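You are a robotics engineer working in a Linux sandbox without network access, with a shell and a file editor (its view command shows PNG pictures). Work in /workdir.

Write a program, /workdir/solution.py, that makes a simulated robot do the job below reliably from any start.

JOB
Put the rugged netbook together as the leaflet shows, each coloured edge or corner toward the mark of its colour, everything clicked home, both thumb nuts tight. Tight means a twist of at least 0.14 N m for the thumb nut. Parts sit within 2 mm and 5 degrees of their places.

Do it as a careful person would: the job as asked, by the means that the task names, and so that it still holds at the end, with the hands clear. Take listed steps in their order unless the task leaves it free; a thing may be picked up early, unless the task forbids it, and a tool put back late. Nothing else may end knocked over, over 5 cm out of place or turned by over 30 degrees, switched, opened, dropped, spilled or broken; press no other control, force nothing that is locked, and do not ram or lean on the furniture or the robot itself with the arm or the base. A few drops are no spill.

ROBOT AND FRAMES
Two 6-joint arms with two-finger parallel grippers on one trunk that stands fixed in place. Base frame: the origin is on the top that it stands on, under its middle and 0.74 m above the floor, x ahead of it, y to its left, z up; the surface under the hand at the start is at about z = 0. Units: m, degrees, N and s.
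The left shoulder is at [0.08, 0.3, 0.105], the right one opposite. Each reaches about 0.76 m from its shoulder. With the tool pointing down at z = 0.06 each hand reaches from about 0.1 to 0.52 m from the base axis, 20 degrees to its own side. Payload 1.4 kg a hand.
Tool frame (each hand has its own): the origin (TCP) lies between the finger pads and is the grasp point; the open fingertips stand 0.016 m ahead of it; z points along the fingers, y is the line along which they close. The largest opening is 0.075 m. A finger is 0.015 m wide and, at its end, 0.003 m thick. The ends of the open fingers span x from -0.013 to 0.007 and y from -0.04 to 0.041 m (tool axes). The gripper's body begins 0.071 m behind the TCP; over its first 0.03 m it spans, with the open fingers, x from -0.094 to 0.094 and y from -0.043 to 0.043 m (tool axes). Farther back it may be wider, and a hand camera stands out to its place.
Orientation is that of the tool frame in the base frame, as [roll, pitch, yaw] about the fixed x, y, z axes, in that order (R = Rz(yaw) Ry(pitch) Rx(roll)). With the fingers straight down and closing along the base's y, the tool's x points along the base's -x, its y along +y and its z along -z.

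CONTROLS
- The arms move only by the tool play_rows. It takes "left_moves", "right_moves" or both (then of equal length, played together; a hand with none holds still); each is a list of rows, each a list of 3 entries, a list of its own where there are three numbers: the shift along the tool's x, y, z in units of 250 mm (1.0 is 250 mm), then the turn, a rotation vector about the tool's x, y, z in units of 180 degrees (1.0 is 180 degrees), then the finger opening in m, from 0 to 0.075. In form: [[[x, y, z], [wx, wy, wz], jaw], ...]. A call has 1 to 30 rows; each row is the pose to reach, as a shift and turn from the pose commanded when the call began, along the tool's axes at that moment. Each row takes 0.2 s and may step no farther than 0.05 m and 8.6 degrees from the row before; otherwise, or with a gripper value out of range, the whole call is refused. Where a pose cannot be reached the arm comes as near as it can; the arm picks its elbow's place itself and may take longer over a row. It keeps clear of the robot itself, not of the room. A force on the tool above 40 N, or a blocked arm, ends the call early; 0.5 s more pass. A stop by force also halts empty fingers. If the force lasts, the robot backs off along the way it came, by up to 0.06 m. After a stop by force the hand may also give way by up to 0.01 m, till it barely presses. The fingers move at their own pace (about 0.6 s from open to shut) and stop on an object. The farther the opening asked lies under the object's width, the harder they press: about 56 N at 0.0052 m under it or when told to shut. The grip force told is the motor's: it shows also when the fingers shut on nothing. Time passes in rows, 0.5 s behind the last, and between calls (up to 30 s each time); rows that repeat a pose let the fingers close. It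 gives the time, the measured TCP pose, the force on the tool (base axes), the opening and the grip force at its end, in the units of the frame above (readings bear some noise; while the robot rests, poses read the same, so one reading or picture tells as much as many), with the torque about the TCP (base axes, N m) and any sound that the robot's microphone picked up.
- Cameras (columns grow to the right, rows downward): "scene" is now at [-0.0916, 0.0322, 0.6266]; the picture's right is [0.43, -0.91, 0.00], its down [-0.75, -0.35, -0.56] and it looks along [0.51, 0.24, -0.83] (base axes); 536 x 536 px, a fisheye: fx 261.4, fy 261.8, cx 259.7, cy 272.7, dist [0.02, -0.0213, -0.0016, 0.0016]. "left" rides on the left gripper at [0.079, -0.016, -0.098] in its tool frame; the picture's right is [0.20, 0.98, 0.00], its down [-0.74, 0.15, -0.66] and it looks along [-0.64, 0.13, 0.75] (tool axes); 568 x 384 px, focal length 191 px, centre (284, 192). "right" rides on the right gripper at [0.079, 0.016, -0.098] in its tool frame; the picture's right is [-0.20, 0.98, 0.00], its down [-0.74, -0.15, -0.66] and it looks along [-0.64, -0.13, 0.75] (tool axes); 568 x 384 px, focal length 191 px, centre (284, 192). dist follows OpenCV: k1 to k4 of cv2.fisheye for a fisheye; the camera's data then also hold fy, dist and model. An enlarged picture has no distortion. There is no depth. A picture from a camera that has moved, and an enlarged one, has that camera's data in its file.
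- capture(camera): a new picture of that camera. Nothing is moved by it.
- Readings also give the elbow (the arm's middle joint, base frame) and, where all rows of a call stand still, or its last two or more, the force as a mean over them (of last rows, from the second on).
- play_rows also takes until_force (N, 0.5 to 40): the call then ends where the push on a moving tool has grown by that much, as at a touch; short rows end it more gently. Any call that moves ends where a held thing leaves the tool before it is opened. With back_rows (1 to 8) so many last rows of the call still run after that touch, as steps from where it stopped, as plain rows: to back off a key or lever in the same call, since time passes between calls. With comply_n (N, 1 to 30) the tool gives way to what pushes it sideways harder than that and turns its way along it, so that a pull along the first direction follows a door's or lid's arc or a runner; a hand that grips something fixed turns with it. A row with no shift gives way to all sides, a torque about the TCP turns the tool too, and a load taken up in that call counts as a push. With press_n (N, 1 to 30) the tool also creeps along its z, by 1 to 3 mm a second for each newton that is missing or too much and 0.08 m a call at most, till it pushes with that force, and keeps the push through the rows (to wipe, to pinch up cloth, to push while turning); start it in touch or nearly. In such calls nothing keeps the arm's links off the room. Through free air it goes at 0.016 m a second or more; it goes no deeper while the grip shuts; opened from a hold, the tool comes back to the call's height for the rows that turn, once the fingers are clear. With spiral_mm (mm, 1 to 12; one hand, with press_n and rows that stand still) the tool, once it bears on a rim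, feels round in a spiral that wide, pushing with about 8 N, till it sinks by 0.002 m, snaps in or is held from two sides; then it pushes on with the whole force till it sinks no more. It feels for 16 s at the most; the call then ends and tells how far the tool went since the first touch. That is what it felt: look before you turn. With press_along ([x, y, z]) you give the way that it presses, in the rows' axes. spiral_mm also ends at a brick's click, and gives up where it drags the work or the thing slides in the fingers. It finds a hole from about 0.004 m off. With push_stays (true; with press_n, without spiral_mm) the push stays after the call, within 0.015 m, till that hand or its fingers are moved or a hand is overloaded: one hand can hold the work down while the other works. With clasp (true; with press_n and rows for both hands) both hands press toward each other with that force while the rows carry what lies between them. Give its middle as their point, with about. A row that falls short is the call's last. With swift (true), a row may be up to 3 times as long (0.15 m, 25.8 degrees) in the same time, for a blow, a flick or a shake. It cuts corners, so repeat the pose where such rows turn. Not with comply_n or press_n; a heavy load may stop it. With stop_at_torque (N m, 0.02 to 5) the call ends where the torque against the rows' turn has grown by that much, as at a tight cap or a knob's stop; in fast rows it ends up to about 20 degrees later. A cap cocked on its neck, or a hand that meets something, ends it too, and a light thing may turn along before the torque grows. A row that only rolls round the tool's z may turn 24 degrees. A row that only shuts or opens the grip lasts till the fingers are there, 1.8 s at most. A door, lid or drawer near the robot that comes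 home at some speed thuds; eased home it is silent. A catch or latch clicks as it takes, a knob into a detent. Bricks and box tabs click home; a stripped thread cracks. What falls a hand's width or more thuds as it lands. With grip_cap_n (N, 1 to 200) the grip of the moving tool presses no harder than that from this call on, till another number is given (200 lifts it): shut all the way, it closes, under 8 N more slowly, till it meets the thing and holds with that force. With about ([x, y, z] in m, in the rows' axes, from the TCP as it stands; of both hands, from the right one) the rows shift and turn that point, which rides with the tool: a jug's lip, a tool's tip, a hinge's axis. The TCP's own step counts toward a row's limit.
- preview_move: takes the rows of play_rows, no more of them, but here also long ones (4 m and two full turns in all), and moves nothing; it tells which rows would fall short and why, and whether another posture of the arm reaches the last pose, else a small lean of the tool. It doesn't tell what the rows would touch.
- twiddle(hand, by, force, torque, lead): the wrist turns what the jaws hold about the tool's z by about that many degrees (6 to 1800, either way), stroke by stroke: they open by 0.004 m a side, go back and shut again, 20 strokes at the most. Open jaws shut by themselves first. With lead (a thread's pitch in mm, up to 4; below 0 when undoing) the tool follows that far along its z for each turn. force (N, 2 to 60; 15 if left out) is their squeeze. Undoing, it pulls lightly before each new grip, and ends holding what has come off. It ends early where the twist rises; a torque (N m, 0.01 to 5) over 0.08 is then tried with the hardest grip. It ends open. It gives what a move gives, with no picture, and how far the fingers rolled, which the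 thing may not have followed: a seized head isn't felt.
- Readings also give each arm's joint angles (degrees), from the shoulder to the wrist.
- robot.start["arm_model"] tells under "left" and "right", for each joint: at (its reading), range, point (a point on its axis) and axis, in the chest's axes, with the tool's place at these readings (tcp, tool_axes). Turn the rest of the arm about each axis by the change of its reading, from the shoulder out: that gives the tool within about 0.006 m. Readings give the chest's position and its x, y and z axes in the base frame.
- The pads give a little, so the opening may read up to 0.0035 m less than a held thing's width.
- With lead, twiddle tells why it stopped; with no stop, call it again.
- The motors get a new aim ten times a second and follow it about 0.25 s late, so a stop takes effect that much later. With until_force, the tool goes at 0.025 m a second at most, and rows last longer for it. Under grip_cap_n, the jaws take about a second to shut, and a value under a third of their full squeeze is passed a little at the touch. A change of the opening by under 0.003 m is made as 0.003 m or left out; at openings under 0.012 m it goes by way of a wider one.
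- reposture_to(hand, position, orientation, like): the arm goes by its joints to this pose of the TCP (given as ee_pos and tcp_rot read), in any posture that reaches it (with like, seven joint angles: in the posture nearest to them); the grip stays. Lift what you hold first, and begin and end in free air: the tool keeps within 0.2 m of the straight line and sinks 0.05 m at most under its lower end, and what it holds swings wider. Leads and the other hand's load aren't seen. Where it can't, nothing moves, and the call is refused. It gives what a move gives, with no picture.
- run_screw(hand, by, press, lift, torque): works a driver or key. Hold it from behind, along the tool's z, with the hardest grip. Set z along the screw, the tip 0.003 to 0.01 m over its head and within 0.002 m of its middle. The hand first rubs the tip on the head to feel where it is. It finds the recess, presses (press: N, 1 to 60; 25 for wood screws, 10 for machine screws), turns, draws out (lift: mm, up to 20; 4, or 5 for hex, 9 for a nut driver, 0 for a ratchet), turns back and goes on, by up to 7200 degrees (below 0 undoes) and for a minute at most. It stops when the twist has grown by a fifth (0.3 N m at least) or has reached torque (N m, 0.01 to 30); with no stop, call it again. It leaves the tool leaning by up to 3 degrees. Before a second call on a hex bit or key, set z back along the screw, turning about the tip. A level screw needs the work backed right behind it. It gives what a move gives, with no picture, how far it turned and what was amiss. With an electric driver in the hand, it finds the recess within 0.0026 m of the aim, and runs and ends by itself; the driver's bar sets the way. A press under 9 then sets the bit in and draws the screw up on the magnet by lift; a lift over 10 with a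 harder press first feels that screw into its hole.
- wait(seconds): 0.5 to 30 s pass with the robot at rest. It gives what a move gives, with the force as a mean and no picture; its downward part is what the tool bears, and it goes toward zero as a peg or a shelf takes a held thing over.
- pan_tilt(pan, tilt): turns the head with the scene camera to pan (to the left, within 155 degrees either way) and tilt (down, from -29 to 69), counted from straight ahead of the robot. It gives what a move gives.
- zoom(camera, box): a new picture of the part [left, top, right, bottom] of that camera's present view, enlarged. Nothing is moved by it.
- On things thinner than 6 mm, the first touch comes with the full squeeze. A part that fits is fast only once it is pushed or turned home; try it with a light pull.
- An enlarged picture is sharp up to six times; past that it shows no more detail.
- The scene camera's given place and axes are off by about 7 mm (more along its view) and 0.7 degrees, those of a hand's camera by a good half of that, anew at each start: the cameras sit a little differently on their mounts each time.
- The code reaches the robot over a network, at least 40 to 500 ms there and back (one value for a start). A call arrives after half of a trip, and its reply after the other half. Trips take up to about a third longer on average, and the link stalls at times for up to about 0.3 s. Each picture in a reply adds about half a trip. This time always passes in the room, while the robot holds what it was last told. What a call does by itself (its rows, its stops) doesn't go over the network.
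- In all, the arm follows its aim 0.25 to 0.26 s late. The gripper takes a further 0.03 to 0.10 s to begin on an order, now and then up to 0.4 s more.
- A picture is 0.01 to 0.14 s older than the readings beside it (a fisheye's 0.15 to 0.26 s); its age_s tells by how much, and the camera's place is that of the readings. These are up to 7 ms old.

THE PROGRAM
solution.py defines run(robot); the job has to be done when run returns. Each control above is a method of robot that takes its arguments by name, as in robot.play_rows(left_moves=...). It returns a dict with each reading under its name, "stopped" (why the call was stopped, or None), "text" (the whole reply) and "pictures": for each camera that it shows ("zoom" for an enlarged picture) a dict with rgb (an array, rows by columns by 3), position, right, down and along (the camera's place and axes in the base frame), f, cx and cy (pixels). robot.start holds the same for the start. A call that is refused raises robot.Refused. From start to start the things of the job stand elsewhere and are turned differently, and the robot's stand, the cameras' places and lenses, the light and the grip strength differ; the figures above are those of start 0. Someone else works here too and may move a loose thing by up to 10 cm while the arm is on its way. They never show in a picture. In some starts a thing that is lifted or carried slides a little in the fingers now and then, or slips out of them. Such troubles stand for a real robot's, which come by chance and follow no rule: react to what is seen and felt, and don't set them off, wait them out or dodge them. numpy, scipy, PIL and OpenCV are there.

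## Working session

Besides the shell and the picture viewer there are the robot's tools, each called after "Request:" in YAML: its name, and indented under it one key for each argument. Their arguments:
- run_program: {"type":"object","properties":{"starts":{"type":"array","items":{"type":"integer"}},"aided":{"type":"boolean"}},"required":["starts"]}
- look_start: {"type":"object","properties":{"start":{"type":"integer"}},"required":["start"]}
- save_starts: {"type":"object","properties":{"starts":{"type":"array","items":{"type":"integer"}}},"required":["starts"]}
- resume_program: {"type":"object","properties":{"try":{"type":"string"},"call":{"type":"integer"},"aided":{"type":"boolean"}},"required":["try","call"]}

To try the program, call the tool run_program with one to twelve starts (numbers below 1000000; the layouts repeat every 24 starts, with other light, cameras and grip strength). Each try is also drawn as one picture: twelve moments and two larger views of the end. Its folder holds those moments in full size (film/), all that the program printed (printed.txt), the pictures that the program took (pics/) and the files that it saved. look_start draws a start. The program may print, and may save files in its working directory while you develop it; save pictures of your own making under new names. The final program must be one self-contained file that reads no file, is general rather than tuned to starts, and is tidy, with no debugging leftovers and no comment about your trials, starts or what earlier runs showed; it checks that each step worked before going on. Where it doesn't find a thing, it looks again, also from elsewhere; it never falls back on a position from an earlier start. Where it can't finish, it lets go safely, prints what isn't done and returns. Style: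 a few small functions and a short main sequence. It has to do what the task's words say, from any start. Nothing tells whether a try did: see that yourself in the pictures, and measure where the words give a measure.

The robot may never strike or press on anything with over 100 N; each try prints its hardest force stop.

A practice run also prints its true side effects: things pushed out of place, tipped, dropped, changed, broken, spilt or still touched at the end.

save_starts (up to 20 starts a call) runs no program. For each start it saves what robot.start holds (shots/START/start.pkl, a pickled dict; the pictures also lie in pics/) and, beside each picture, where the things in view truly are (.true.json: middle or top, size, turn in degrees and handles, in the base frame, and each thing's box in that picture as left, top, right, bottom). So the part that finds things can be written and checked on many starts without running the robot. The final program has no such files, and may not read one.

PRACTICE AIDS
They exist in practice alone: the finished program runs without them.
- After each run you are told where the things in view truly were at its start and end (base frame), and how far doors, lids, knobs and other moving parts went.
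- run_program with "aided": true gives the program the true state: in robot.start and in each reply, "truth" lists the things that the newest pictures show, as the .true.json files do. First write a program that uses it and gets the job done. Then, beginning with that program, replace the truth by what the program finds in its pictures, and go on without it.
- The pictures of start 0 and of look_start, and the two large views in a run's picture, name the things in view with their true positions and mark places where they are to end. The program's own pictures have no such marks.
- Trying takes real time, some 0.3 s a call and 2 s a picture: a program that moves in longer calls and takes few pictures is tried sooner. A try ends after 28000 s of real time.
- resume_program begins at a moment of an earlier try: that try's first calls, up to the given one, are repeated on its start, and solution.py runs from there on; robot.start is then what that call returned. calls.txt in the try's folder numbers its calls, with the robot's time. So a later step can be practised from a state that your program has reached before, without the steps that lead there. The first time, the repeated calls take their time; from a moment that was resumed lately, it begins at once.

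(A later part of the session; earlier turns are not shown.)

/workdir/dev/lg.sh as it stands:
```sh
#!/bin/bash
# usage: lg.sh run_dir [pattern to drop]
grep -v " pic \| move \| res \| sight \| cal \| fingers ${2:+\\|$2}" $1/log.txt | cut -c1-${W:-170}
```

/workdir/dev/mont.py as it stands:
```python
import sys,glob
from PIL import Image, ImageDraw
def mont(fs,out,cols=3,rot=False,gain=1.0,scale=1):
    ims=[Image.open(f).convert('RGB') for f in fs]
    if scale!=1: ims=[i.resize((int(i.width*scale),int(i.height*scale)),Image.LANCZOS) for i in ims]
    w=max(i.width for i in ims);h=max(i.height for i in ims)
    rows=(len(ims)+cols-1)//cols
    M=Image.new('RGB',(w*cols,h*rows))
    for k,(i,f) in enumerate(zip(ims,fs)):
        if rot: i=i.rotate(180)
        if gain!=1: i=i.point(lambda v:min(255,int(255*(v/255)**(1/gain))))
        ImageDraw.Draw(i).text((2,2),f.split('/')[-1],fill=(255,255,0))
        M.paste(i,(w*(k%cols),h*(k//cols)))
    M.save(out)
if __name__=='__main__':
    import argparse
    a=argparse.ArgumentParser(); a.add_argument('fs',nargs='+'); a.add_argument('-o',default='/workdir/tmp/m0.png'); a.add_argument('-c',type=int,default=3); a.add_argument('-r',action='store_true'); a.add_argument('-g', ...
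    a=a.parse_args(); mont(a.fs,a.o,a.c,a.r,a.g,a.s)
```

```bash
cd /workdir; W=200 dev/lg.sh runs/017_start1 " register \| locate \| align \| regauge \| search "; echo; W=200 dev/lg.sh runs/017_start0 " register \| locate \| align \| regauge \| search "
```

```text
89.4 N [230.92 203.81  23.5 ] -88.97
106.3 ===== coin cell left 20.00 lean 0.00
129.2 gripped [ 2.06 -0.11 -0.15 -0.36  0.1  -0.16] 18.50 20.00 51.90
147.7 touch 3.13 depth 2.25
151.4 wiggled 3.25
151.4 SEATED 0 [-0.68  1.69  4.22 -0.22 -0.17  0.03]
161.4 touch 3.36 depth 2.25
165.1 wiggled 3.35
165.1 SEATED 1 [-0.87  2.09  4.32 -0.83  0.4  -0.26]
179.7 touch 3.56 depth 2.25
183.4 wiggled 3.55
183.4 SEATED 2 [-1.39  2.39  4.37  0.52 -0.19 -0.14]
198.2 touch 3.10 depth 2.25
201.9 wiggled 3.42
201.9 SEATED 3 [-0.7   1.71  4.45 -0.23  0.21  0.02]
215.2 touch 3.53 depth 2.25
218.9 wiggled 3.72
218.9 SEATED 4 [-1.4   2.15  4.87 -0.75  0.66 -0.05]
236.3 touch 3.60 depth 2.25
240.1 wiggled 4.00
240.1 SEATED 5 [-0.49  2.35  4.78  0.12 -0.05 -0.45]
242.7 MISHAP the coin cell doesn't go into its seat
247.4 ===== wireless card left 30.00 lean 0.00
267.3 gripped [ 0.69 -0.66  0.83 -0.15  0.24  0.23] 28.60 30.00 51.70
289.8 touch 0.93 depth 2.70
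289.8 SEATED 0 [-0.17 -0.18  0.95 -0.67  0.16  0.22]
295.2 CHECK released [ 0.16 -0.4   1.74 -0.14 -0.04 -0.57]
295.2 push left [ 0.48  7.14  0.74 -0.3  -0.42 -0.33] 0.51
299.3 REPLY {'heard': 'snap'}
302.1 pressed 37 [-0.28, -1.59, 29.97] [-0.01  0.83  0.58 -0.38  0.28  0.01]
303.4 PUSHED 1.13 1.17 [ 2.26 -0.26  1.17  0.63  1.63 -0.06]
307.2 CHECK pushed [ 0.3  -0.3   0.61 -0.27 -0.14 -0.53]
311.1 REPLY {'left hand out of reach, approached as far as the arm can': "row 1 (row 1: the arm would meet the robot's body; short by 0.004 m and 1.0 degrees)"}
312.1 REPLY {'left hand out of reach, approached as far as the arm can': "row 1 (row 1: the arm would meet the robot's body; short by 0.003 m and 1.0 degrees)"}
313.1 REPLY {'left hand out of reach, approached as far as the arm can': "row 1 (row 1: the arm would meet the robot's body; short by 0.003 m and 1.0 degrees)"}
314.0 REPLY {'left hand out of reach, approached as far as the arm can': "row 1 (row 1: the arm would meet the robot's body; short by 0.004 m and 1.0 degrees)"}
315.0 REPLY {'left hand out of reach, approached as far as the arm can': "row 1 (row 1: the arm would meet the robot's body; short by 0.003 m and 1.0 degrees)"}
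315.9 REPLY {'left hand out of reach, approached as far as the arm can': "row 1 (row 1: the arm would meet the robot's body; short by 0.004 m and 1.0 degrees)"}
316.9 REPLY {'left hand out of reach, approached as far as the arm can': "row 1 (row 1: the arm would meet the robot's body; short by 0.005 m and 1.0 degrees)"}
317.9 REPLY {'left hand out of reach, approached as far as the arm can': "row 1 (row 1: the arm would meet the robot's body; short by 0.006 m and 1.0 degrees)"}
318.8 REPLY {'left hand out of reach, approached as far as the arm can': "row 1 (row 1: the arm would meet the robot's body; short by 0.006 m and 1.0 degrees)"}
319.8 REPLY {'left hand out of reach, approached as far as the arm can': "row 1 (row 1: the arm would meet the robot's body; short by 0.007 m and 1.0 degrees)"}
325.3 REPLY {'heard': 'pop'}
325.3 PULL 28.80 7.7 [0.44, 0.23, -1.41]
327.9 REPLY {'heard': 'snap'}
336.3 ===== memory left 67.80 lean 0.00
362.4 gripped [-1.85 -0.53 -3.43  0.23  0.81 -0.24] 66.40 67.80 51.50
393.6 touch 3.17 depth 2.70
397.3 wiggled 3.13
397.3 SEATED 0 [ 1.17 -0.08  4.05 -1.31  0.29 -0.31]
410.3 touch 2.32 depth 2.70
414.0 wiggled 2.40
414.0 SEATED 1 [ 0.47  0.33  3.41  0.65 -0.31 -0.46]
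434.7 touch 2.74 depth 2.70
438.7 wiggled 3.00
438.7 SEATED 2 [ 2.24 -1.17  3.63 -1.27 -0.18 -0.38]
451.5 touch 2.68 depth 2.70
455.2 wiggled 2.83
455.2 SEATED 3 [ 0.83 -0.28  3.6   0.65  0.02 -0.3 ]
471.0 touch 2.51 depth 2.70
474.8 wiggled 2.38
474.8 SEATED 4 [ 0.56  0.33  3.38  1.28 -0.16 -0.45]
482.8 touch 2.38 depth 2.70
486.5 wiggled 2.24
486.5 SEATED 5 [ 1.27  0.13  3.59  0.17 -0.03 -0.72]
489.8 MISHAP the memory doesn't go into its seat
494.2 ===== memory left 29.90 lean 15.00
518.2 gripped [ 3.01 -0.91  4.62 -0.37 -0.14  0.15] 28.60 29.90 52.00
536.9 touch 1.23 depth 2.70
540.7 wiggled 1.28
540.7 SEATED 0 [ 0.   -0.36  1.94 -2.96 -0.24 -0.68]
563.9 touch 2.28 depth 2.70
567.7 wiggled 2.32
567.7 SEATED 1 [-0.54 -0.25  2.57 -1.7   0.17  0.24]
582.3 touch 2.18 depth 2.70
586.1 wiggled 2.32
586.1 SEATED 2 [-0.45 -0.1   2.53 -1.33  0.16 -0.26]
600.0 touch 2.08 depth 2.70
603.7 wiggled 2.11
603.7 SEATED 3 [-0.56 -0.22  2.56 -1.33  0.12 -0.39]
621.4 touch 1.90 depth 2.70
625.2 wiggled 1.92
625.2 SEATED 4 [-0.62 -0.29  2.59 -1.38  0.16 -0.44]
639.2 touch 1.92 depth 2.70
642.9 wiggled 1.97
642.9 SEATED 5 [-0.52  0.03  2.44 -1.26  0.13  0.08]
646.5 MISHAP the memory doesn't go into its seat

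82.9 N [288.01 147.26  23.5 ] -90.51
101.7 ===== speaker left 56.00 lean 0.00
118.5 gripped [-0.52 -1.28 -0.29  0.02  0.72 -0.22] 55.00 56.00 56.00
137.3 touch 1.64 depth 8.00
138.7 SEATED 0 [-0.24  0.52 -0.14 -1.18  0.31 -0.09]
142.6 CHECK released [ 0.    0.64 -0.77  0.84  0.03 -0.4 ]
142.6 push left [-0.38  2.24  0.95  0.24  0.65  0.73] 0.39
149.4 pressed 37 [-0.54, -0.22, 32.3] [ 0.14  0.99  0.32 -0.38  0.21 -0.05]
150.6 PUSHED 0.76 0.76 [-0.05 -1.12  0.76  0.41  0.51  0.16]
154.1 CHECK pushed [ 0.05  0.62 -0.62  0.95  0.03 -0.37]
164.0 PULL 54.90 5.6 [1.39, -1.23, -0.78]
173.1 ===== inlet left 13.80 lean 20.00
187.9 gripped [ 1.37  2.24  1.79  0.27 -0.35  0.17] 12.60 13.80 56.30
206.0 touch 5.81 depth 4.70
209.6 wiggled 5.25
209.6 SEATED 0 [-0.05 -0.55  5.59  0.88 -0.24 -0.28]
215.4 touch 3.90 depth 4.70
219.0 wiggled 0.77
220.4 SEATED 1 [ 0.15 -2.63  1.86  0.01 -0.19 -0.64]
228.7 touch 4.24 depth 4.70
232.3 wiggled 1.25
233.7 SEATED 2 [ 0.05 -1.78  1.78  0.16 -0.09 -0.11]
246.4 touch 4.16 depth 4.70
250.0 wiggled 1.18
251.4 SEATED 3 [-3.04 -1.29  1.68  0.16  0.81 -0.17]
267.3 touch 1.19 depth 4.70
268.6 SEATED 4 [-0.17 -1.99  1.67 -0.11  0.12 -0.03]
277.4 touch 4.24 depth 4.70
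280.9 wiggled 1.24
282.3 SEATED 5 [ 0.52 -2.07  1.65 -0.24  0.02 -0.25]
284.9 MISHAP the inlet doesn't go into its seat
289.1 ===== disk left 54.00 lean 0.00
308.3 gripped [-1.1   0.31  0.16  0.61 -0.6  -0.08] 53.00 54.00 55.60
328.6 touch 1.77 depth 4.70
330.0 SEATED 0 [-0.24 -0.58  1.08 -0.99  0.46 -0.03]
334.8 CHECK released [-0.2  -0.07 -0.16  0.28 -0.25 -0.14]
334.8 push left [ 0.53  2.22 -1.13  0.94 -0.43 -0.31] 0.43
341.6 pressed 37 [-1.18, 0.27, 32.87] [ 0.04  0.98  0.47 -0.29  0.46 -0.03]
342.8 PUSHED 0.67 0.76 [-0.11 -1.14  0.76  0.27 -1.48 -0.24]
346.4 CHECK pushed [-0.03 -0.18 -0.09  0.22 -0.27 -0.15]
361.8 PULL 53.00 0.7 [2.17, -1.02, -1.05] 1.0 [1.14, -0.77, -2.39] 2.9 [1.43, -1.65, -2.42]
370.9 ===== foot left 18.00 lean 0.00
388.8 gripped [-6.05  0.31  0.34 -0.42  1.57 -0.18] 14.20 18.00 55.90
406.9 touch 0.99 depth 3.60
406.9 SEATED 0 [ 0.36  0.08  0.85 -0.1   0.98  0.35]
411.1 CHECK released [-0.14 -0.1   1.84 -0.02 -0.05 -0.  ]
411.1 push left [-0.41  1.43  1.48 -1.92  0.56  0.  ] 0.52
418.2 REPLY {'heard': 'snap'}
418.2 pressed 37 [1.28, 0.12, 30.55] [ 0.    1.19  0.35 -0.24 -0.    0.  ]
419.4 PUSHED 2.19 1.77 [1.32 0.74 1.58 0.09 0.66 0.32]
422.7 CHECK pushed [ 0.04 -0.2   0.61 -0.06  0.01 -0.  ]
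439.1 PULL 16.50 0.4 [3.59, -0.35, -5.83] 3.1 [4.1, -0.6, -6.14] 6.5 [3.93, -0.59, -6.21]
444.2 ===== foot left 18.00 lean 35.00
451.9 MISHAP the foot isn't where it lay
```

```bash
cd /workdir; W=200 dev/lg.sh runs/017_start8 " register \| locate \| align \| regauge \| search "; echo; W=200 dev/lg.sh runs/017_start18 " register \| locate \| align \| regauge \| search "
```

```text
80.8 N [289.2  150.01  23.5 ] -89.96
96.3 ===== fan left 50.00 lean 0.00
114.2 gripped [-0.45  0.98 -1.16  0.82  0.19  0.03] 49.00 50.00 54.50
138.4 touch 1.28 depth 7.00
139.8 SEATED 0 [ 0.21  0.1   0.25 -1.07 -0.61 -0.06]
143.5 CHECK released [0. 0. 0. 0. 0. 0.]
143.5 push left [ 0.15  2.32 -0.37  0.75 -0.15  0.01] 0.37
151.5 pressed 37 [-0.31, -0.03, 33.04] [-0.14  0.97  0.47 -0.17 -0.6   0.03]
152.7 PUSHED 0.75 0.74 [0.76 0.07 0.74 0.16 0.07 0.09]
156.6 CHECK pushed [0. 0. 0. 0. 0. 0.]
170.3 PULL 0.00 2.0 [1.74, -0.67, -0.88] 6.1 [1.58, -0.91, -1.15]
175.8 ===== processor left 35.00 lean 0.00
194.0 gripped [-0.08 -0.68 -1.12  0.29 -0.4  -0.08] 33.80 35.00 54.70
210.2 touch 1.30 depth 2.70
213.8 wiggled 1.31
213.8 SEATED 0 [-0.48 -0.18  1.94 -0.24 -0.17 -0.01]
220.2 touch 0.79 depth 2.70
220.2 SEATED 1 [-0.42 -0.2   1.79 -0.55 -0.37  0.17]
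226.4 touch 0.62 depth 2.70
226.4 SEATED 2 [-0.36 -0.21  1.65 -0.74 -0.57  0.21]
239.4 touch 2.63 depth 2.70
243.0 wiggled 0.71
243.0 SEATED 3 [-0.43 -0.08  1.53 -1.04 -0.47 -0.4 ]
259.0 touch 2.59 depth 2.70
262.5 wiggled 1.07
262.5 SEATED 4 [-2.03  0.4   2.08 -1.1  -0.09 -0.39]
273.1 touch 2.67 depth 2.70
276.6 wiggled 1.05
276.6 SEATED 5 [-1.87  0.36  2.05 -1.4   0.15 -0.46]
279.4 MISHAP the processor doesn't go into its seat
283.7 ===== heat sink left 40.20 lean 10.00
299.3 gripped [ 0.67 -0.48  2.74  0.94  0.36 -0.13] 38.80 40.20 55.00
329.8 touch 7.45 depth 9.40
333.3 wiggled 5.80
335.1 SEATED 0 [-0.08 -0.06  1.35 -1.6   1.26 -0.28]
339.5 CHECK released [-1.   -0.05 -0.71  0.21  0.89 -0.34]
339.5 push left [ 3.12 -0.61  4.28 -5.32 -7.96 -3.09] 0.66
346.7 pressed 37 [-2.85, -0.43, 32.32] [-0.01  1.1   0.41  0.45  0.46 -0.07]
348.3 PUSHED 1.31 1.68 [-0.04 -1.51  1.68  0.08 -0.42 -0.22]
351.7 CHECK pushed [-0.55 -0.12 -0.71 -0.28 -0.07  0.21]
364.8 PULL 39.20 1.5 [1.61, -0.67, -2.03] 3.1 [1.46, -0.53, -2.74] 7.5 [0.92, -0.65, -2.41]
385.0 ===== clip right 10.80 lean 20.00
399.2 gripped [ 0.36 -0.51 -0.52  0.21 -0.22 -0.14] 10.00 10.80 54.40
428.7 touch 5.54 depth 3.40
432.3 wiggled 6.06
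432.3 SEATED 0 [-2.73 -0.75  6.66 -0.02  1.24 -0.08]
446.8 touch 5.17 depth 3.40
450.3 wiggled 5.52
450.3 SEATED 1 [-1.75  1.5   6.    0.33  0.88 -0.32]
466.2 touch 6.68 depth 3.40
469.7 wiggled 5.12
469.7 SEATED 2 [-1.32  1.21  6.08  0.44  0.76 -0.06]
484.0 touch 5.08 depth 3.40
487.6 wiggled 5.19
487.6 SEATED 3 [-2.18  0.15  6.2   0.22  1.32 -0.02]
501.9 touch 5.73 depth 3.40
505.4 wiggled 5.53
505.4 SEATED 4 [-2.66  0.45  6.28 -0.19  1.36 -0.27]
516.7 touch 4.73 depth 3.40
520.3 wiggled 5.09
520.3 SEATED 5 [-2.    1.21  6.07  0.61  0.48  0.05]
522.7 MISHAP the clip doesn't go into its seat
538.6 ===== battery left 47.40 lean 0.00
558.0 gripped [-0.58  0.24 -2.22  0.6   0.38  0.02] 47.60 47.40 55.00
580.8 touch 6.72 depth 11.80
582.6 SEATED 0 [-0.49 -0.36  4.23 -0.95  0.45 -0.11]
607.3 touch 8.89 depth 11.80
609.3 SEATED 1 [-1.77 -0.66  4.23 -1.39  3.83 -0.1 ]
627.5 touch 7.41 depth 11.80
629.5 SEATED 2 [-0.75 -0.67  4.07 -1.2   0.01  0.11]
646.7 touch 10.14 depth 11.80
650.3 wiggled 8.60
652.3 SEATED 3 [-3.25  0.29  6.22 -0.54  1.45 -0.58]
667.8 touch 8.64 depth 11.80
669.8 SEATED 4 [-1.73 -0.04  5.22 -0.52  3.26 -0.24]
689.7 touch 10.05 depth 11.80
693.3 wiggled 8.34
695.2 SEATED 5 [ 6.8  -0.44  6.81 -1.92 -3.67 -0.05]
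698.3 MISHAP the battery doesn't go into its seat

86.3 N [282.63 152.63  23.5 ] -89.36
102.3 ===== cover left 13.00 lean 0.00
119.8 gripped [-1.14  0.4  -0.35 -0.11 -0.1   0.04] 13.30 13.00 50.10
146.3 touch 5.79 depth 10.00
148.4 SEATED 0 [-0.25 -0.86 -0.45 -0.87  0.57 -0.24]
153.3 MISHAP the netbook isn't seen where it stood
164.1 ===== nut right 19.60 lean 15.00
188.6 gripped [-1.01  1.68  0.76  0.69  0.15  0.11] 18.90 19.60 49.10
197.1 MISHAP the netbook isn't seen where it stood
```

```bash
cd /workdir; sed -n '1,75p' runs/017_start8/log.txt | grep -v " move \| sight " | cut -c1-150 | tail -42; ls runs/017_start8/ov | head -30 | tr '\n' ' '; cd runs/017_start8; python ../../dev/mont.py ov/00[1-9]*.jpg -s 1.0
```

```text
0.0 fingers 0.95 [-76.58 -14.56 109.85]
0.0 fingers 0.97 [-79.34  16.73 110.44]
80.8 N [289.2  150.01  23.5 ] -89.96
96.3 ===== fan left 50.00 lean 0.00
105.8 search fan 0.04 0.95
105.8 locate fan 1.00 [ 0.07 -4.23 -1.46 -0.08  0.47  0.37] [488.11 281.02  -1.46]
105.8 pic 1 locate
105.8 align 0 [ 5.24 -0.23  0.   -0.6  -0.68  0.36] above 41.75
107.5 align 1 [-0.48 -0.78  0.   -0.07  0.03 -0.05] above 13.92
107.5 locate fan 0.97 [ 0.01  0.69 -0.12 -0.15  0.08 -0.01] [487.43 280.87  -1.58]
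107.5 pic 2 locate
107.5 align 0 [-1.67 -1.89  0.   -0.24 -0.2  -0.04] above 14.28
109.0 align 1 [ 0.47  0.53  0.    0.35 -0.54 -0.07] above 14.31
114.2 gripped [-0.45  0.98 -1.16  0.82  0.19  0.03] 49.00 50.00 54.50
127.0 register 0.93 [ 0.71  2.56  0.03  0.52 -0.08 -0.16]
127.0 regauge 0.93 [-0.54  0.14 -1.1  -0.19 -0.43  0.12]
127.0 pic 3 held
127.0 align 0 [ 4.8  -1.86 -0.    0.58 -0.71 -1.  ] above 21.55
129.1 align 1 [ 0.77 -0.19  0.    0.3   0.06 -0.02] above 4.98
130.5 align 2 [ 0.65 -0.45  0.    0.42  0.07 -0.02] above 4.88
131.9 align 3 [ 0.51 -0.35  0.    0.42  0.18 -0.02] above 4.88
131.9 register 0.92 [ 0.39 -0.14 -0.14 -0.06 -0.07 -0.  ]
131.9 regauge 0.77 [-0.03  0.   -0.04 -0.01 -0.2  -0.01]
131.9 pic 4 held
131.9 align 0 [ 1.44 -1.25  0.    0.52 -0.06 -0.11] above 5.30
133.9 align 1 [-0.9   0.18  0.    0.76  0.4   0.18] above 4.98
135.3 align 2 [-0.5  -0.66  0.    0.64  0.2   0.08] above 4.99
136.7 align 3 [-0.14  0.11  0.    0.85  0.2   0.07] above 4.89
138.4 touch 1.28 depth 7.00
139.8 register 0.86 [-0.48 -0.87 -0.5  -0.17  0.02  0.02]
139.8 regauge 0.85 [ 0.03  0.04  0.2   0.   -0.36  0.  ]
139.8 pic 5 held
139.8 SEATED 0 [ 0.21  0.1   0.25 -1.07 -0.61 -0.06]
143.5 register 0.90 [ 0.12  1.24  0.56  0.29 -0.02  0.01]
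143.5 locate fan 0.34 [ 1.34  1.17  0.72 -0.18  0.12  1.2 ] [309.82 226.58  24.22]
001_locate.jpg 002_locate.jpg 003_held.jpg 004_held.jpg 005_held.jpg 006_locate.jpg 007_locate.jpg 008_pull.jpg 009_locate.jpg 010_locate.jpg 011_held.jpg 012_held.jpg 013_held.jpg 014_held.jpg 015_held.jpg 016_held.jpg 017_held.jpg 018_held.jpg 019_held.jpg 020_held.jpg 021_held.jpg 022_held.jpg 023_held.jpg 024_held.jpg 025_held.jpg 026_held.jpg 027_held.jpg 028_held.jpg 029_locate.jpg 030_locate.jpg 
```

View /workdir/tmp/m0.png

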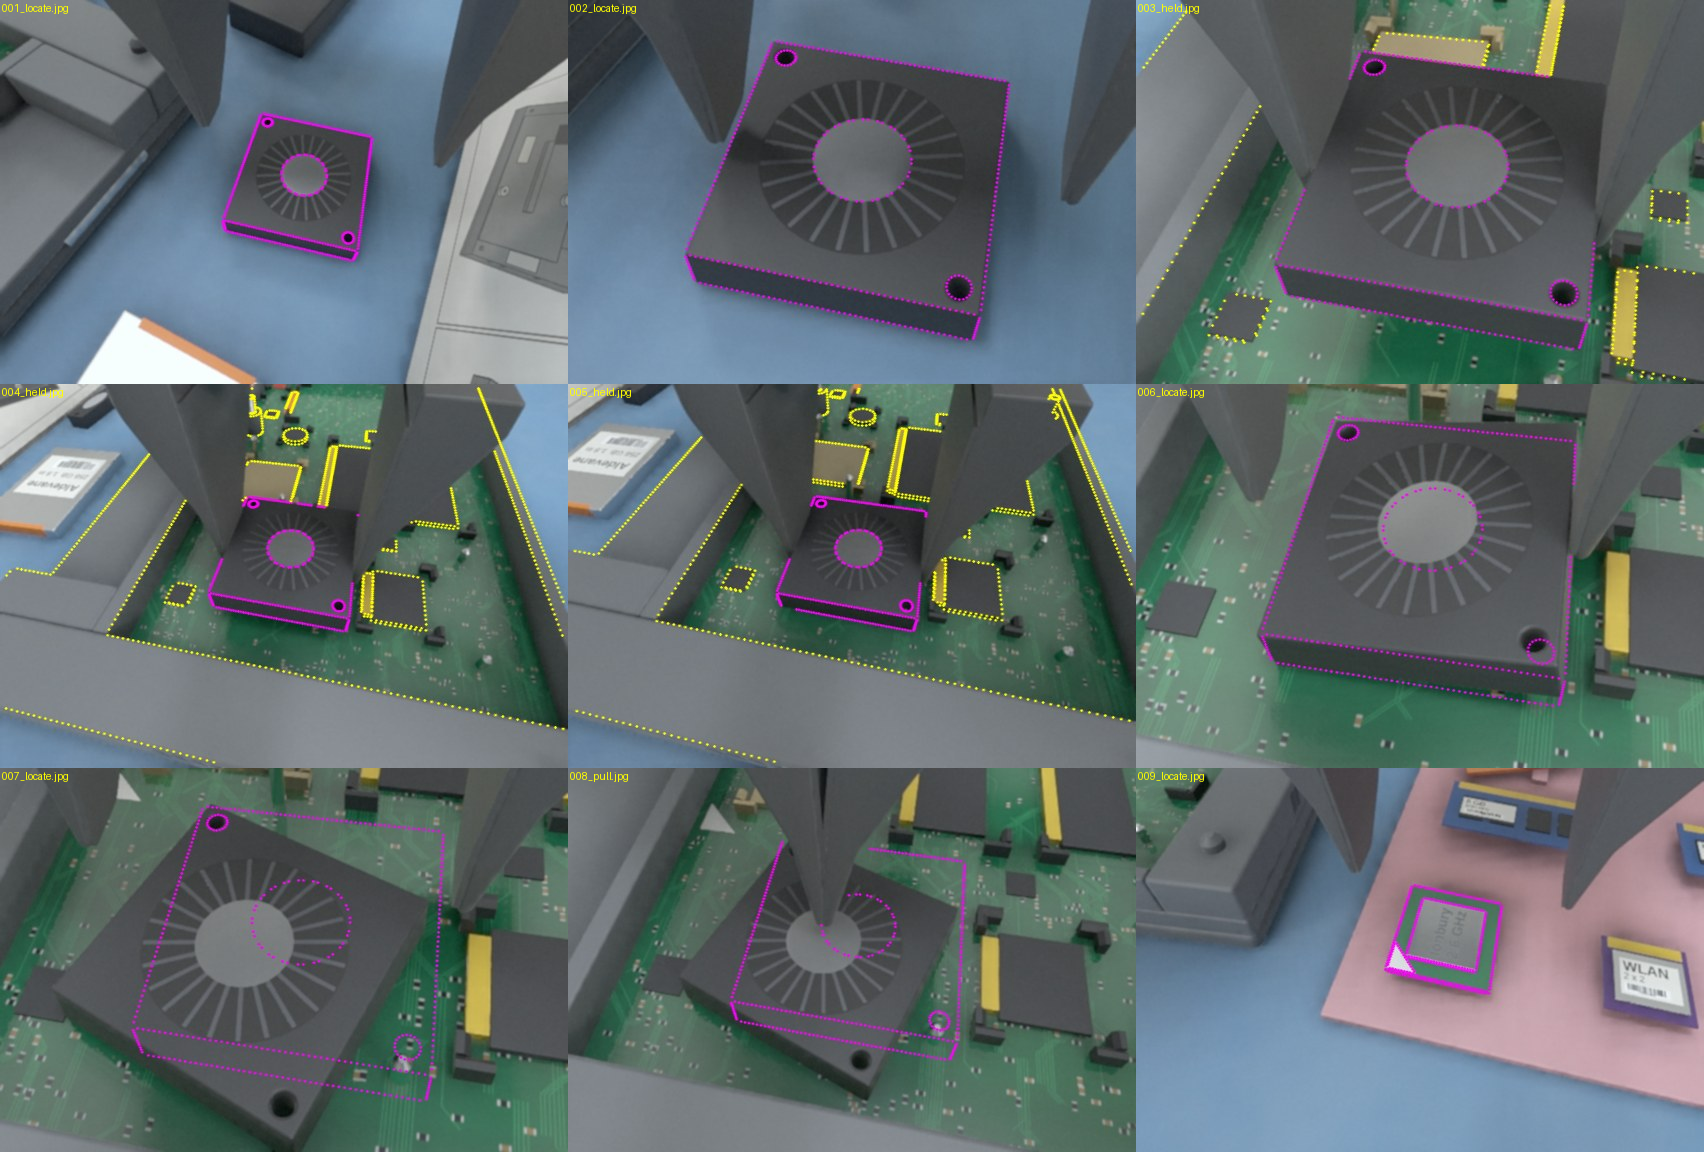

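```bash
cd /workdir; awk '$1>370 && $1<390' runs/017_start0/log.txt | cut -c1-130;  awk '$1>444' runs/017_start0/log.txt | cut -c1-130 | head -5; echo; awk '($1>336 && $1<380) || ($1>494 && $1<531)' runs/017_start1/log.txt | grep -v " move " | cut -c1-130
```

```text
370.9 move left [ 0.   -5.41  0.    0.    0.    0.  ] [ 0.01 -0.88  0.12 -0.04  0.04  0.05] [0.35 0.64 1.04 0.87 0.99 0.76] [ 0.  
370.9 ===== foot left 18.00 lean 0.00
379.9 move left [  39.05  -20.87   29.84  -10.73   -0.66 -120.85] [-0.07  0.48 -0.25  0.25  0.11  0.27] [0.35 0.64 1.04 0.87 0.99 
379.9 search foot 0.04 0.98
379.9 locate foot 0.97 [ 5.36  5.29 -0.11  0.1  -0.08 -0.  ] [325.91 331.33  -0.11]
379.9 pic 37 locate
379.9 align 0 [ 5.24 -4.12 -0.    0.06  0.17  0.19] above 41.31
381.5 move left [-0.88  7.07 -1.44  0.27  0.    1.06] [-0.11  0.21 -0.14 -0.   -0.08  0.21] [0.34 0.7  1.01 0.84 0.97 0.73] [-0.01
381.5 align 1 [ 0.59 -0.62  0.   -0.02 -0.02  0.09] above 16.86
381.5 locate foot 0.96 [ 0.62 -0.67  0.42  0.22 -0.04 -0.  ] [325.32 330.64   0.3 ]
381.5 pic 38 locate
381.5 align 0 [-0.46 -0.68  0.    0.   -0.08  0.11] above 16.42
383.8 move left [0.   3.88 0.   0.   0.   0.  ] [-0.1   0.77  0.02 -0.16 -0.28  0.1 ] [0.35 0.73 1.03 0.84 0.97 0.75] [-0.02  0.18
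385.6 move left [0.   1.32 0.   0.   0.   0.  ] [-0.04  0.87  0.07 -0.11 -0.52  0.02] [0.35 0.73 1.03 0.84 0.97 0.75] [-0.02  0.18
387.4 move left [0.  1.4 0.  0.  0.  0. ] [ 0.01  0.77  0.12 -0.11 -0.71  0.06] [0.35 0.73 1.03 0.84 0.97 0.75] [-0.02  0.18 -0.34
388.8 gripped [-6.05  0.31  0.34 -0.42  1.57 -0.18] 14.20 18.00 55.90
444.2 move left [ 0.  -7.7  0.   0.   0.   0. ] [-0.07 -0.06 -0.1   0.18  0.01  0.07] [0.37 0.6  1.05 0.8  0.99 0.79] [ 0.02  0.12
444.2 ===== foot left 18.00 lean 35.00
451.9 move left [ 10.42  76.41 -90.93 -16.99   3.88  -9.98] [  2.08   5.52   1.52 -21.58   7.9    1.29] [0.37 0.6  1.05 0.8  0.99 
451.9 search foot 0.04 0.45
451.9 pic 46 nofind

336.3 ===== memory left 67.80 lean 0.00
342.8 search memory 0.04 0.90
342.8 locate memory 0.92 [-1.97 -1.24  1.06  0.4  -0.31  1.93] [295.83 -27.99  13.06]
342.8 pic 29 locate
342.8 align 0 [ 5.6   5.21 -0.    0.64 -1.06  2.62] above 36.00
345.1 align 1 [ 3.71  2.46 -0.    0.6  -0.46  0.53] above 12.43
346.7 align 2 [ 0.88  1.83 -0.    0.06  0.27  0.18] above 13.57
348.3 align 3 [ 4.8  -2.43 -0.   -0.92 -0.51  0.26] above 14.16
349.8 align 4 [-2.49  6.5  -0.    0.78  0.07  0.39] above 21.02
351.4 align 5 [ 2.77 -1.23 -0.   -0.09 -0.44  0.15] above 12.24
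352.9 align 6 [ 1.4   0.77 -0.    0.38 -0.15  0.06] above 12.55
352.9 locate memory 0.79 [-0.3  -0.71 -0.36  0.42 -0.23 -0.39] [295.12 -27.68  12.69]
352.9 pic 30 locate
352.9 align 0 [ 0.75  0.94 -0.    0.08 -0.59 -0.35] above 12.88
354.9 align 1 [ 0.42  0.44 -0.   -0.   -0.45  0.08] above 13.04
362.4 gripped [-1.85 -0.53 -3.43  0.23  0.81 -0.24] 66.40 67.80 51.50
369.4 register 0.95 [ 0.53 -0.52 -0.2  -0.2  -0.07 -0.01]
369.4 regauge 0.73 [-0.23 -1.02 -1.36 -1.1  -0.17  0.18]
369.4 pic 31 held
369.4 align 0 [ 1.06 -0.9  -0.    0.72 -0.52  0.05] above 20.47
372.6 align 1 [-8.63  2.46 -0.    0.24  0.42  0.  ] above 12.27
374.2 align 2 [ 4.75 -3.49 -0.   -0.21 -0.61 -0.06] above 9.68
375.7 align 3 [-7.44  2.85 -0.    0.12  0.08  0.18] above 11.65
377.3 align 4 [ 5.24 -2.39 -0.   -0.23 -0.73  0.13] above 9.12
378.8 align 5 [-6.42  2.96 -0.    0.14  0.19 -0.51] above 12.47
494.2 ===== memory left 29.90 lean 15.00
502.9 search memory 0.04 0.90
502.9 locate memory 1.00 [-0.73  0.61  1.39  0.62 -0.53  1.56] [ 294.64 -134.29   13.39]
502.9 pic 49 locate
502.9 align 0 [ 1.05  2.55 -0.   -0.03 -0.87  1.61] above 46.40
505.1 align 1 [ 1.1   1.44 -0.    0.09 -0.07 -0.26] above 15.67
506.7 align 2 [ 0.69 -0.01 -0.   -0.32  0.32 -0.26] above 15.72
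506.7 locate memory 0.88 [ 0.39 -0.76 -0.55  0.62 -0.39 -0.28] [ 293.88 -134.67   12.84]
506.7 pic 50 locate
506.7 align 0 [-1.15 -1.21 -0.   -0.73 -0.32 -0.51] above 15.91
508.6 align 1 [ 1.09  0.79 -0.   -0.42 -0.88 -0.11] above 16.81
510.4 align 2 [ 0.64  0.53 -0.   -0.53 -0.7  -0.07] above 16.93
518.2 gripped [ 3.01 -0.91  4.62 -0.37 -0.14  0.15] 28.60 29.90 52.00
526.4 register 0.87 [-0.34  0.64 -0.3  -0.33 -0.29  0.09]
526.4 regauge 0.73 [ 0.6  -0.01  0.32  0.06 -0.44 -0.16]
526.4 pic 51 held
526.4 align 0 [-1.21 -0.57 -0.01  0.68  0.    0.42] above 25.37
529.3 align 1 [-3.25 -0.17 -0.   -0.21 -0.12 -0.04] above 8.78
530.8 align 2 [ 0.58 -0.4  -0.   -0.08 -1.18 -0.04] above 8.62
530.8 register 0.81 [-0.1  -0.49 -0.23  0.04  0.01 -0.03]
530.8 regauge 0.93 [-0.19 -0.04  0.2   0.08  0.22  0.06]
530.8 pic 52 held
530.8 align 0 [-0.69 -1.3  -0.   -0.21 -1.05 -0.11] above 8.47
```

```bash
cd /workdir; awk '($1>338 && $1<392) || ($1>502 && $1<520)' runs/017_start1/log.txt | grep  " move " | cut -c1-175; cd runs/017_start1; python ../../dev/mont.py ov/003*.jpg ov/005*.jpg ov/018*.jpg ov/031*.jpg ov/033*.jpg ov/053*.jpg ../017_start0/ov/046*.jpg ../017_start0/ov/039*.jpg ../017_start0/ov/029*.jpg -s 1.0
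```

```text
342.8 move left [-45.08  71.06 -61.22   7.35   0.66  42.14] [ 0.51  0.07 -1.05  0.5   1.12  0.13] [0.42 1.47 2.25 1.8  1.01 0.74] [ 0.04 -0.77  1.53 -1.76 -0.06  0.02]
345.1 move left [ 0.68  2.82  1.   -0.5   1.22  1.93] [ 0.31  0.31 -0.41  0.37  0.74  0.22] [0.36 1.48 2.12 1.74 0.88 0.76] [ 0.11 -0.76  1.37 -1.69  0.11  0.04]
346.7 move left [0.   0.   0.   0.   1.48 0.46] [ 0.02 -0.01  0.42 -0.18  0.57  0.1 ] [0.4  1.52 2.08 1.7  0.97 0.78] [ 0.16 -0.71  1.31 -1.63  0.22  0.07]
348.3 move left [0.   0.   0.   0.23 0.61 0.15] [ 0.05  0.12 -0.14 -0.89  0.57  0.18] [0.4  1.52 2.08 1.7  1.04 0.79] [ 0.16 -0.71  1.31 -1.63  0.31  0.08]
349.8 move left [ 0.39  0.41 -0.13 -0.93 -0.2  -0.12] [0.14 0.38 1.55 0.02 0.46 0.25] [0.4  1.52 2.08 1.59 1.1  0.79] [ 0.16 -0.71  1.31 -1.77  0.39  0.08]
351.4 move left [0.14 0.38 1.55 0.   0.46 0.25] [ 0.07  0.32 -0.46 -0.14  0.27  0.08] [0.42 1.56 2.08 1.59 1.1  0.79] [ 0.18 -0.65  1.31 -1.76  0.39  0.08]
352.9 move left [ 0.    0.    0.   -0.56  0.44  0.13] [-0.01  0.06  0.   -0.05  0.53  0.05] [0.42 1.6  2.02 1.59 1.14 0.8 ] [ 0.18 -0.6   1.24 -1.76  0.44  0.1 ]
354.9 move left [ 0.    0.    0.    0.    0.32 -0.36] [ 0.02  0.04 -0.    0.02  0.16  0.04] [0.42 1.6  2.02 1.59 1.2  0.8 ] [ 0.18 -0.6   1.24 -1.77  0.51  0.1 ]
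357.0 move left [0.   1.99 0.   0.   0.   0.  ] [ 0.06  0.6  -0.01  0.05  0.04  0.01] [0.42 1.6  2.02 1.59 1.22 0.8 ] [ 0.18 -0.6   1.24 -1.77  0.54  0.1 ]
359.0 move left [0.   0.89 0.   0.   0.   0.  ] [ 0.09  0.86 -0.03  0.05  0.    0.01] [0.42 1.6  2.02 1.59 1.22 0.8 ] [ 0.18 -0.6   1.24 -1.77  0.54  0.1 ]
360.9 move left [0.   1.14 0.   0.   0.   0.  ] [-0.04  0.19 -0.09  0.06  0.08  0.03] [0.42 1.6  2.02 1.59 1.22 0.8 ] [ 0.18 -0.6   1.24 -1.77  0.54  0.1 ]
364.4 move left [ 0.   -2.95  0.    0.    0.    0.  ] [ 0.02  0.23  0.26 -0.19 -0.12 -0.07] [0.42 1.6  2.02 1.59 1.22 0.8 ] [ 0.18 -0.6   1.24 -1.77  0.54  0.1 ]
369.4 move left [ 26.99 -47.05  51.67  -8.76  -0.18 -24.9 ] [-0.27 -0.64 -0.48  0.07  0.48  0.51] [0.42 1.6  2.02 1.59 1.22 0.8 ] [ 0.18 -0.6   1.24 -1.77  0.54  0.1 ]
372.6 move left [-0.78  4.11 -0.16 -0.1   0.86  0.82] [-0.33 -0.29  1.41  0.55  0.06  0.32] [0.38 1.52 1.96 1.58 1.22 0.74] [ 0.14 -0.7   1.17 -1.76  0.54  0.18]
374.2 move left [-0.33 -0.29  1.41  0.55  0.    0.32] [-0.39  1.26 -0.65 -0.6  -0.01  0.32] [0.42 1.49 1.96 1.58 1.23 0.78] [ 0.09 -0.74  1.17 -1.76  0.55  0.23]
375.7 move left [-0.39  1.26 -0.65 -0.6   0.    0.32] [-0.12 -0.64  1.51  0.26  0.03  0.29] [0.47 1.35 1.88 1.51 1.23 0.82] [ 0.04 -0.57  1.07 -1.85  0.55  0.28]
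377.3 move left [-0.12 -0.64  1.51  0.26  0.    0.29] [-0.06  0.93 -0.55 -0.68 -0.01  0.19] [0.48 1.28 1.75 1.48 1.23 0.85] [ 0.02 -0.67  1.25 -1.81  0.55  0.32]
378.8 move left [ 0.    0.93 -0.55 -0.68  0.    0.19] [-0.03 -0.02  1.21  0.32 -0.02 -0.42] [0.48 1.16 1.68 1.4  1.23 0.87] [ 0.02 -0.53  1.16 -1.91  0.55  0.35]
380.4 move left [ 0.    0.    1.21  0.32  0.   -0.42] [-0.02 -0.06 -0.46 -0.44  0.    0.22] [0.48 1.16 1.54 1.36 1.23 0.87] [ 0.02 -0.53  1.33 -1.86  0.55  0.35]
381.9 move left [ 0.    0.    0.   -0.88  0.    0.12] [-0.12  0.07 -0.    0.08  0.07  0.06] [0.48 1.16 1.49 1.31 1.23 0.85] [ 0.02 -0.53  1.27 -1.93  0.55  0.38]
385.0 move left [ 0.    1.31 -1.43  1.52 -0.4  -0.19] [-0.02  0.03  0.85 -0.29  0.57  0.22] [0.48 1.16 1.49 1.3  1.23 0.85] [ 0.02 -0.53  1.27 -1.92  0.55  0.38]
386.6 move left [0.   0.   0.   0.51 0.5  0.14] [-0.02 -0.07  0.04 -0.24  0.19  0.06] [0.48 1.16 1.39 1.26 1.16 0.85] [ 0.02 -0.53  1.39 -1.96  0.63  0.38]
388.1 move left [ 0.    0.    0.   -0.22  0.17  0.  ] [-0.04  0.07 -0.02  0.41 -0.03 -0.04] [0.48 1.16 1.39 1.24 1.18 0.85] [ 0.02 -0.53  1.39 -2.    0.66  0.38]
389.7 move left [0.   0.   0.   0.39 0.   0.  ] [ 0.1  -0.05 -0.    0.22 -0.01 -0.01] [0.48 1.16 1.39 1.24 1.18 0.85] [ 0.02 -0.53  1.39 -2.    0.66  0.38]
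391.2 move left [0.   0.   0.   0.22 0.   0.  ] [ 0.11 -0.    0.05 -0.05 -0.01 -0.02] [0.48 1.16 1.39 1.26 1.18 0.85] [ 0.02 -0.53  1.39 -1.96  0.66  0.38]
502.9 move left [-38.48  62.38 -72.73   5.05  -7.09 -53.19] [ 0.11  0.61  0.57 -0.1   0.53 -0.14] [0.48 1.02 1.23 1.15 1.15 0.81] [-0.03 -0.35  1.32 -1.96  0.71  0.49]
505.1 move left [ 0.    2.83  2.44 -1.76  1.12  1.45] [ 0.21  0.41  0.25 -0.01 -0.   -0.43] [0.47 0.94 1.29 1.16 1.09 0.82] [-0.01 -0.26  1.41 -1.98  0.79  0.46]
506.7 move left [ 0.    0.    0.    0.21  0.43 -0.4 ] [ 0.08  0.09 -0.12  0.06 -0.11 -0.35] [0.47 0.99 1.33 1.17 1.09 0.77] [-0.01 -0.2   1.45 -1.98  0.79  0.4 ]
508.6 move left [ 0.    0.    0.    0.   -0.57 -0.37] [ 0.09 -0.12  0.41 -0.19  0.11 -0.23] [0.47 0.99 1.33 1.17 1.07 0.81] [-0.01 -0.2   1.45 -1.98  0.77  0.35]
510.4 move left [ 0.    0.    0.    0.    0.37 -0.22] [ 0.02 -0.    0.04 -0.04  0.17 -0.15] [0.47 0.99 1.33 1.17 1.06 0.84] [-0.01 -0.2   1.45 -1.98  0.79  0.31]
512.8 move left [0.   2.06 0.   0.   0.   0.  ] [ 0.03  0.93 -0.41  0.25  0.05 -0.02] [0.47 0.99 1.33 1.17 1.08 0.84] [-0.01 -0.2   1.45 -1.98  0.82  0.31]
514.7 move left [0.   0.95 0.   0.   0.   0.  ] [ 0.01  0.92  0.03  0.   -0.   -0.01] [0.47 0.99 1.33 1.17 1.08 0.84] [-0.01 -0.2   1.45 -1.98  0.82  0.31]
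516.7 move left [0.   1.17 0.   0.   0.   0.  ] [ 0.04  1.16 -0.03  0.04 -0.01 -0.04] [0.47 0.99 1.33 1.17 1.08 0.84] [-0.01 -0.2   1.45 -1.98  0.82  0.31]
```

View /workdir/tmp/m0.png

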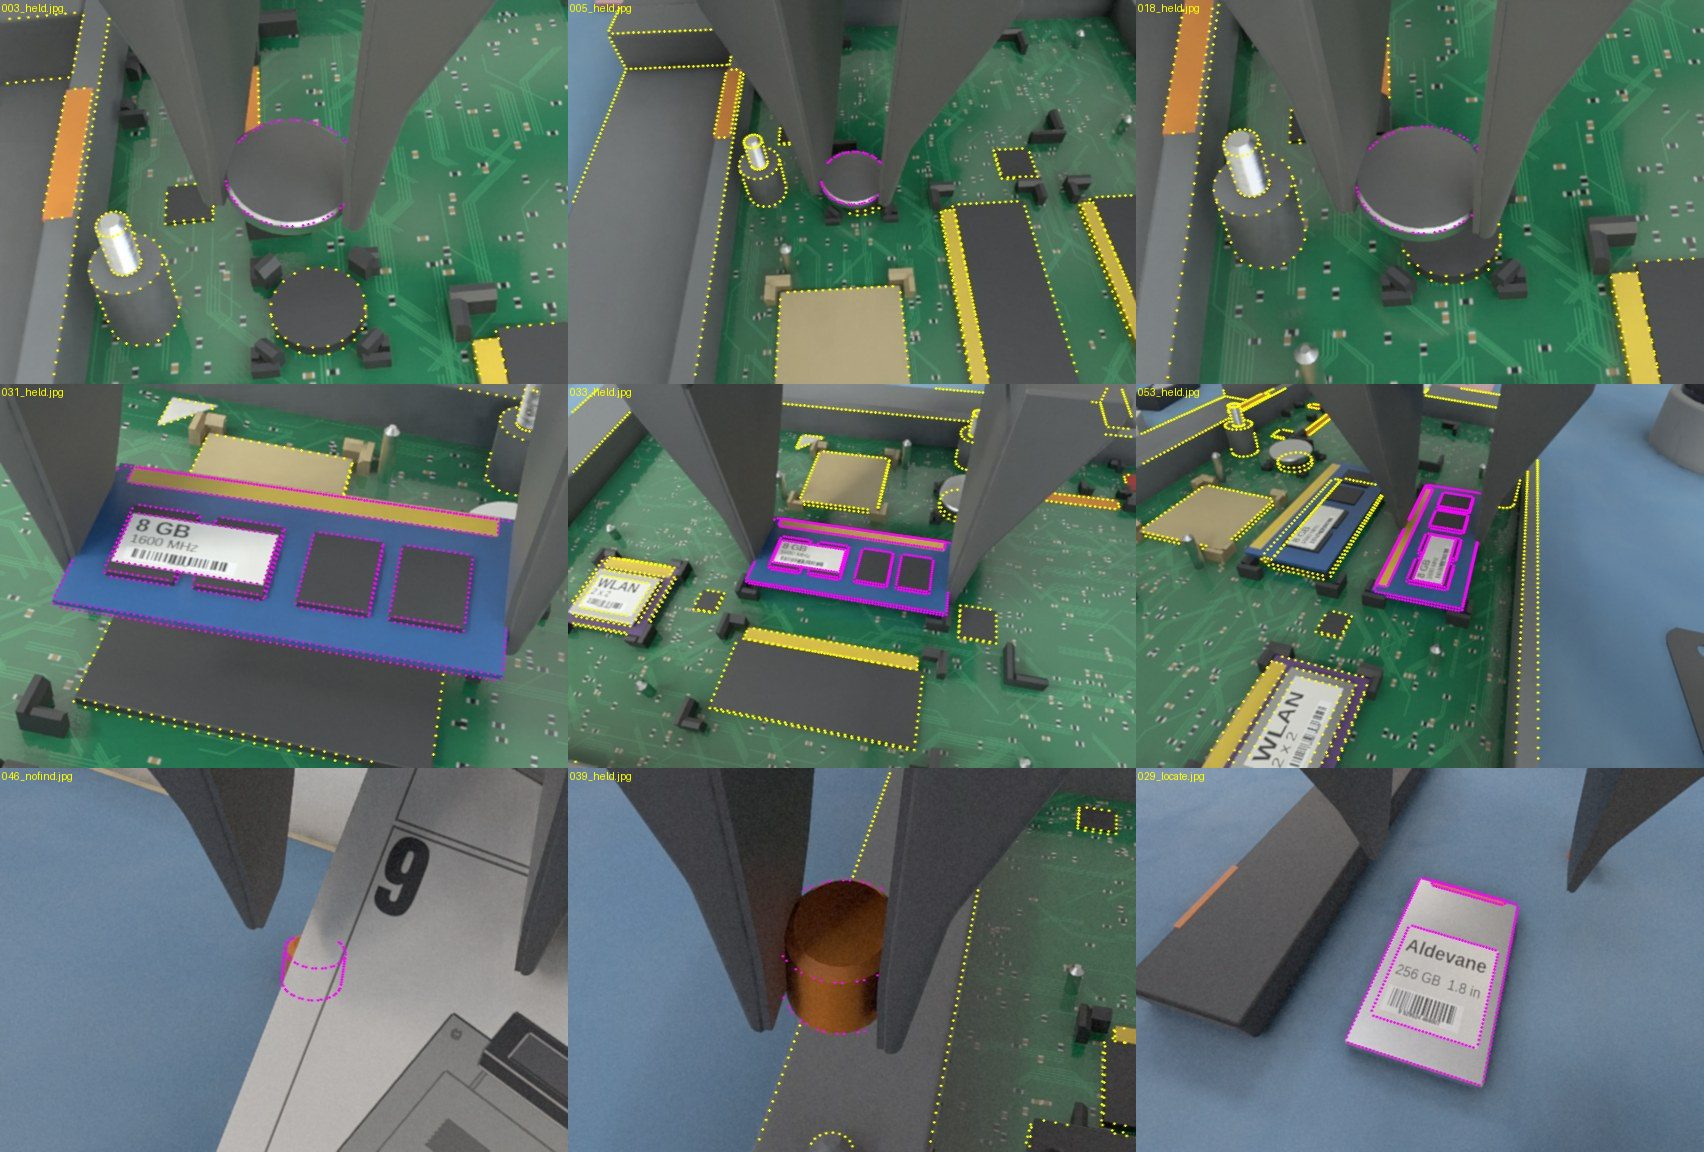

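```bash
cd /workdir/runs/017_start8; grep " pic " log.txt | awk '$1>330 && $1<435 || $1>555 && $1<590' | tr '\n' ';'; awk '$1>399 && $1<433' log.txt | grep -v " move " | cut -c1-130
```

```text
335.1 pic 33 held;339.5 pic 34 locate;351.7 pic 35 locate;364.8 pic 36 pull;392.6 pic 37 locate;395.9 pic 38 locate;409.7 pic 39 held;421.7 pic 40 held;432.3 pic 41 held;434.9 pic 42 held;566.2 pic 59 held;572.8 pic 60 held;582.6 pic 61 held;585.6 pic 62 held;399.2 gripped [ 0.36 -0.51 -0.52  0.21 -0.22 -0.14] 10.00 10.80 54.40
409.7 register 0.76 [-1.85 -3.91  0.76  0.    0.17  0.31]
409.7 regauge 0.72 [-0.47  0.01  2.19 -0.01 -0.01 -0.04]
409.7 pic 39 held
409.7 align 0 [-4.31  1.43 -0.    0.1   0.26  0.56] above 34.68
411.9 align 1 [-0.48  2.45 -0.    0.44 -0.14  0.25] above 9.09
413.3 align 2 [-0.43  1.24 -0.   -0.15 -0.42  0.03] above 10.48
414.7 align 3 [-1.75 -0.11 -0.   -0.57 -0.26  0.07] above 10.79
416.2 align 4 [-1.48 -0.01 -0.   -0.62 -0.55  0.11] above 11.13
417.6 align 5 [ 0.78  1.12 -0.   -0.37 -1.19  0.09] above 11.39
419.0 align 6 [-0.68 -0.83 -0.   -0.87 -0.87  0.09] above 11.79
420.4 align 7 [ 1.06  1.2  -0.   -0.4  -1.16  0.08] above 11.00
421.7 align 8 [ 0.33 -0.71 -0.   -0.74 -0.9   0.05] above 11.68
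421.7 register 0.79 [ 0.25  1.18  0.62  0.08  0.05 -0.09]
421.7 regauge 0.88 [-0.04 -0.13  0.21  0.   -0.3  -0.05]
421.7 pic 40 held
421.7 align 0 [ 2.38 -0.61 -0.   -0.41 -0.82 -0.01] above 11.27
423.9 align 1 [-0.61 -1.15 -0.   -0.4   0.02 -0.1 ] above 10.16
425.3 align 2 [ 0.12  0.76 -0.   -0.05 -0.25  0.03] above 9.58
426.6 align 3 [-0.14 -0.34 -0.   -0.37 -0.13  0.  ] above 8.90
428.7 touch 5.54 depth 3.40
432.3 wiggled 6.06
432.3 register 0.76 [ 0.33  0.32 -0.58 -0.04 -0.09 -0.03]
432.3 regauge 0.80 [ 0.01 -0.03  0.02 -0.   -0.02 -0.02]
432.3 pic 41 held
432.3 SEATED 0 [-2.73 -0.75  6.66 -0.02  1.24 -0.08]
```

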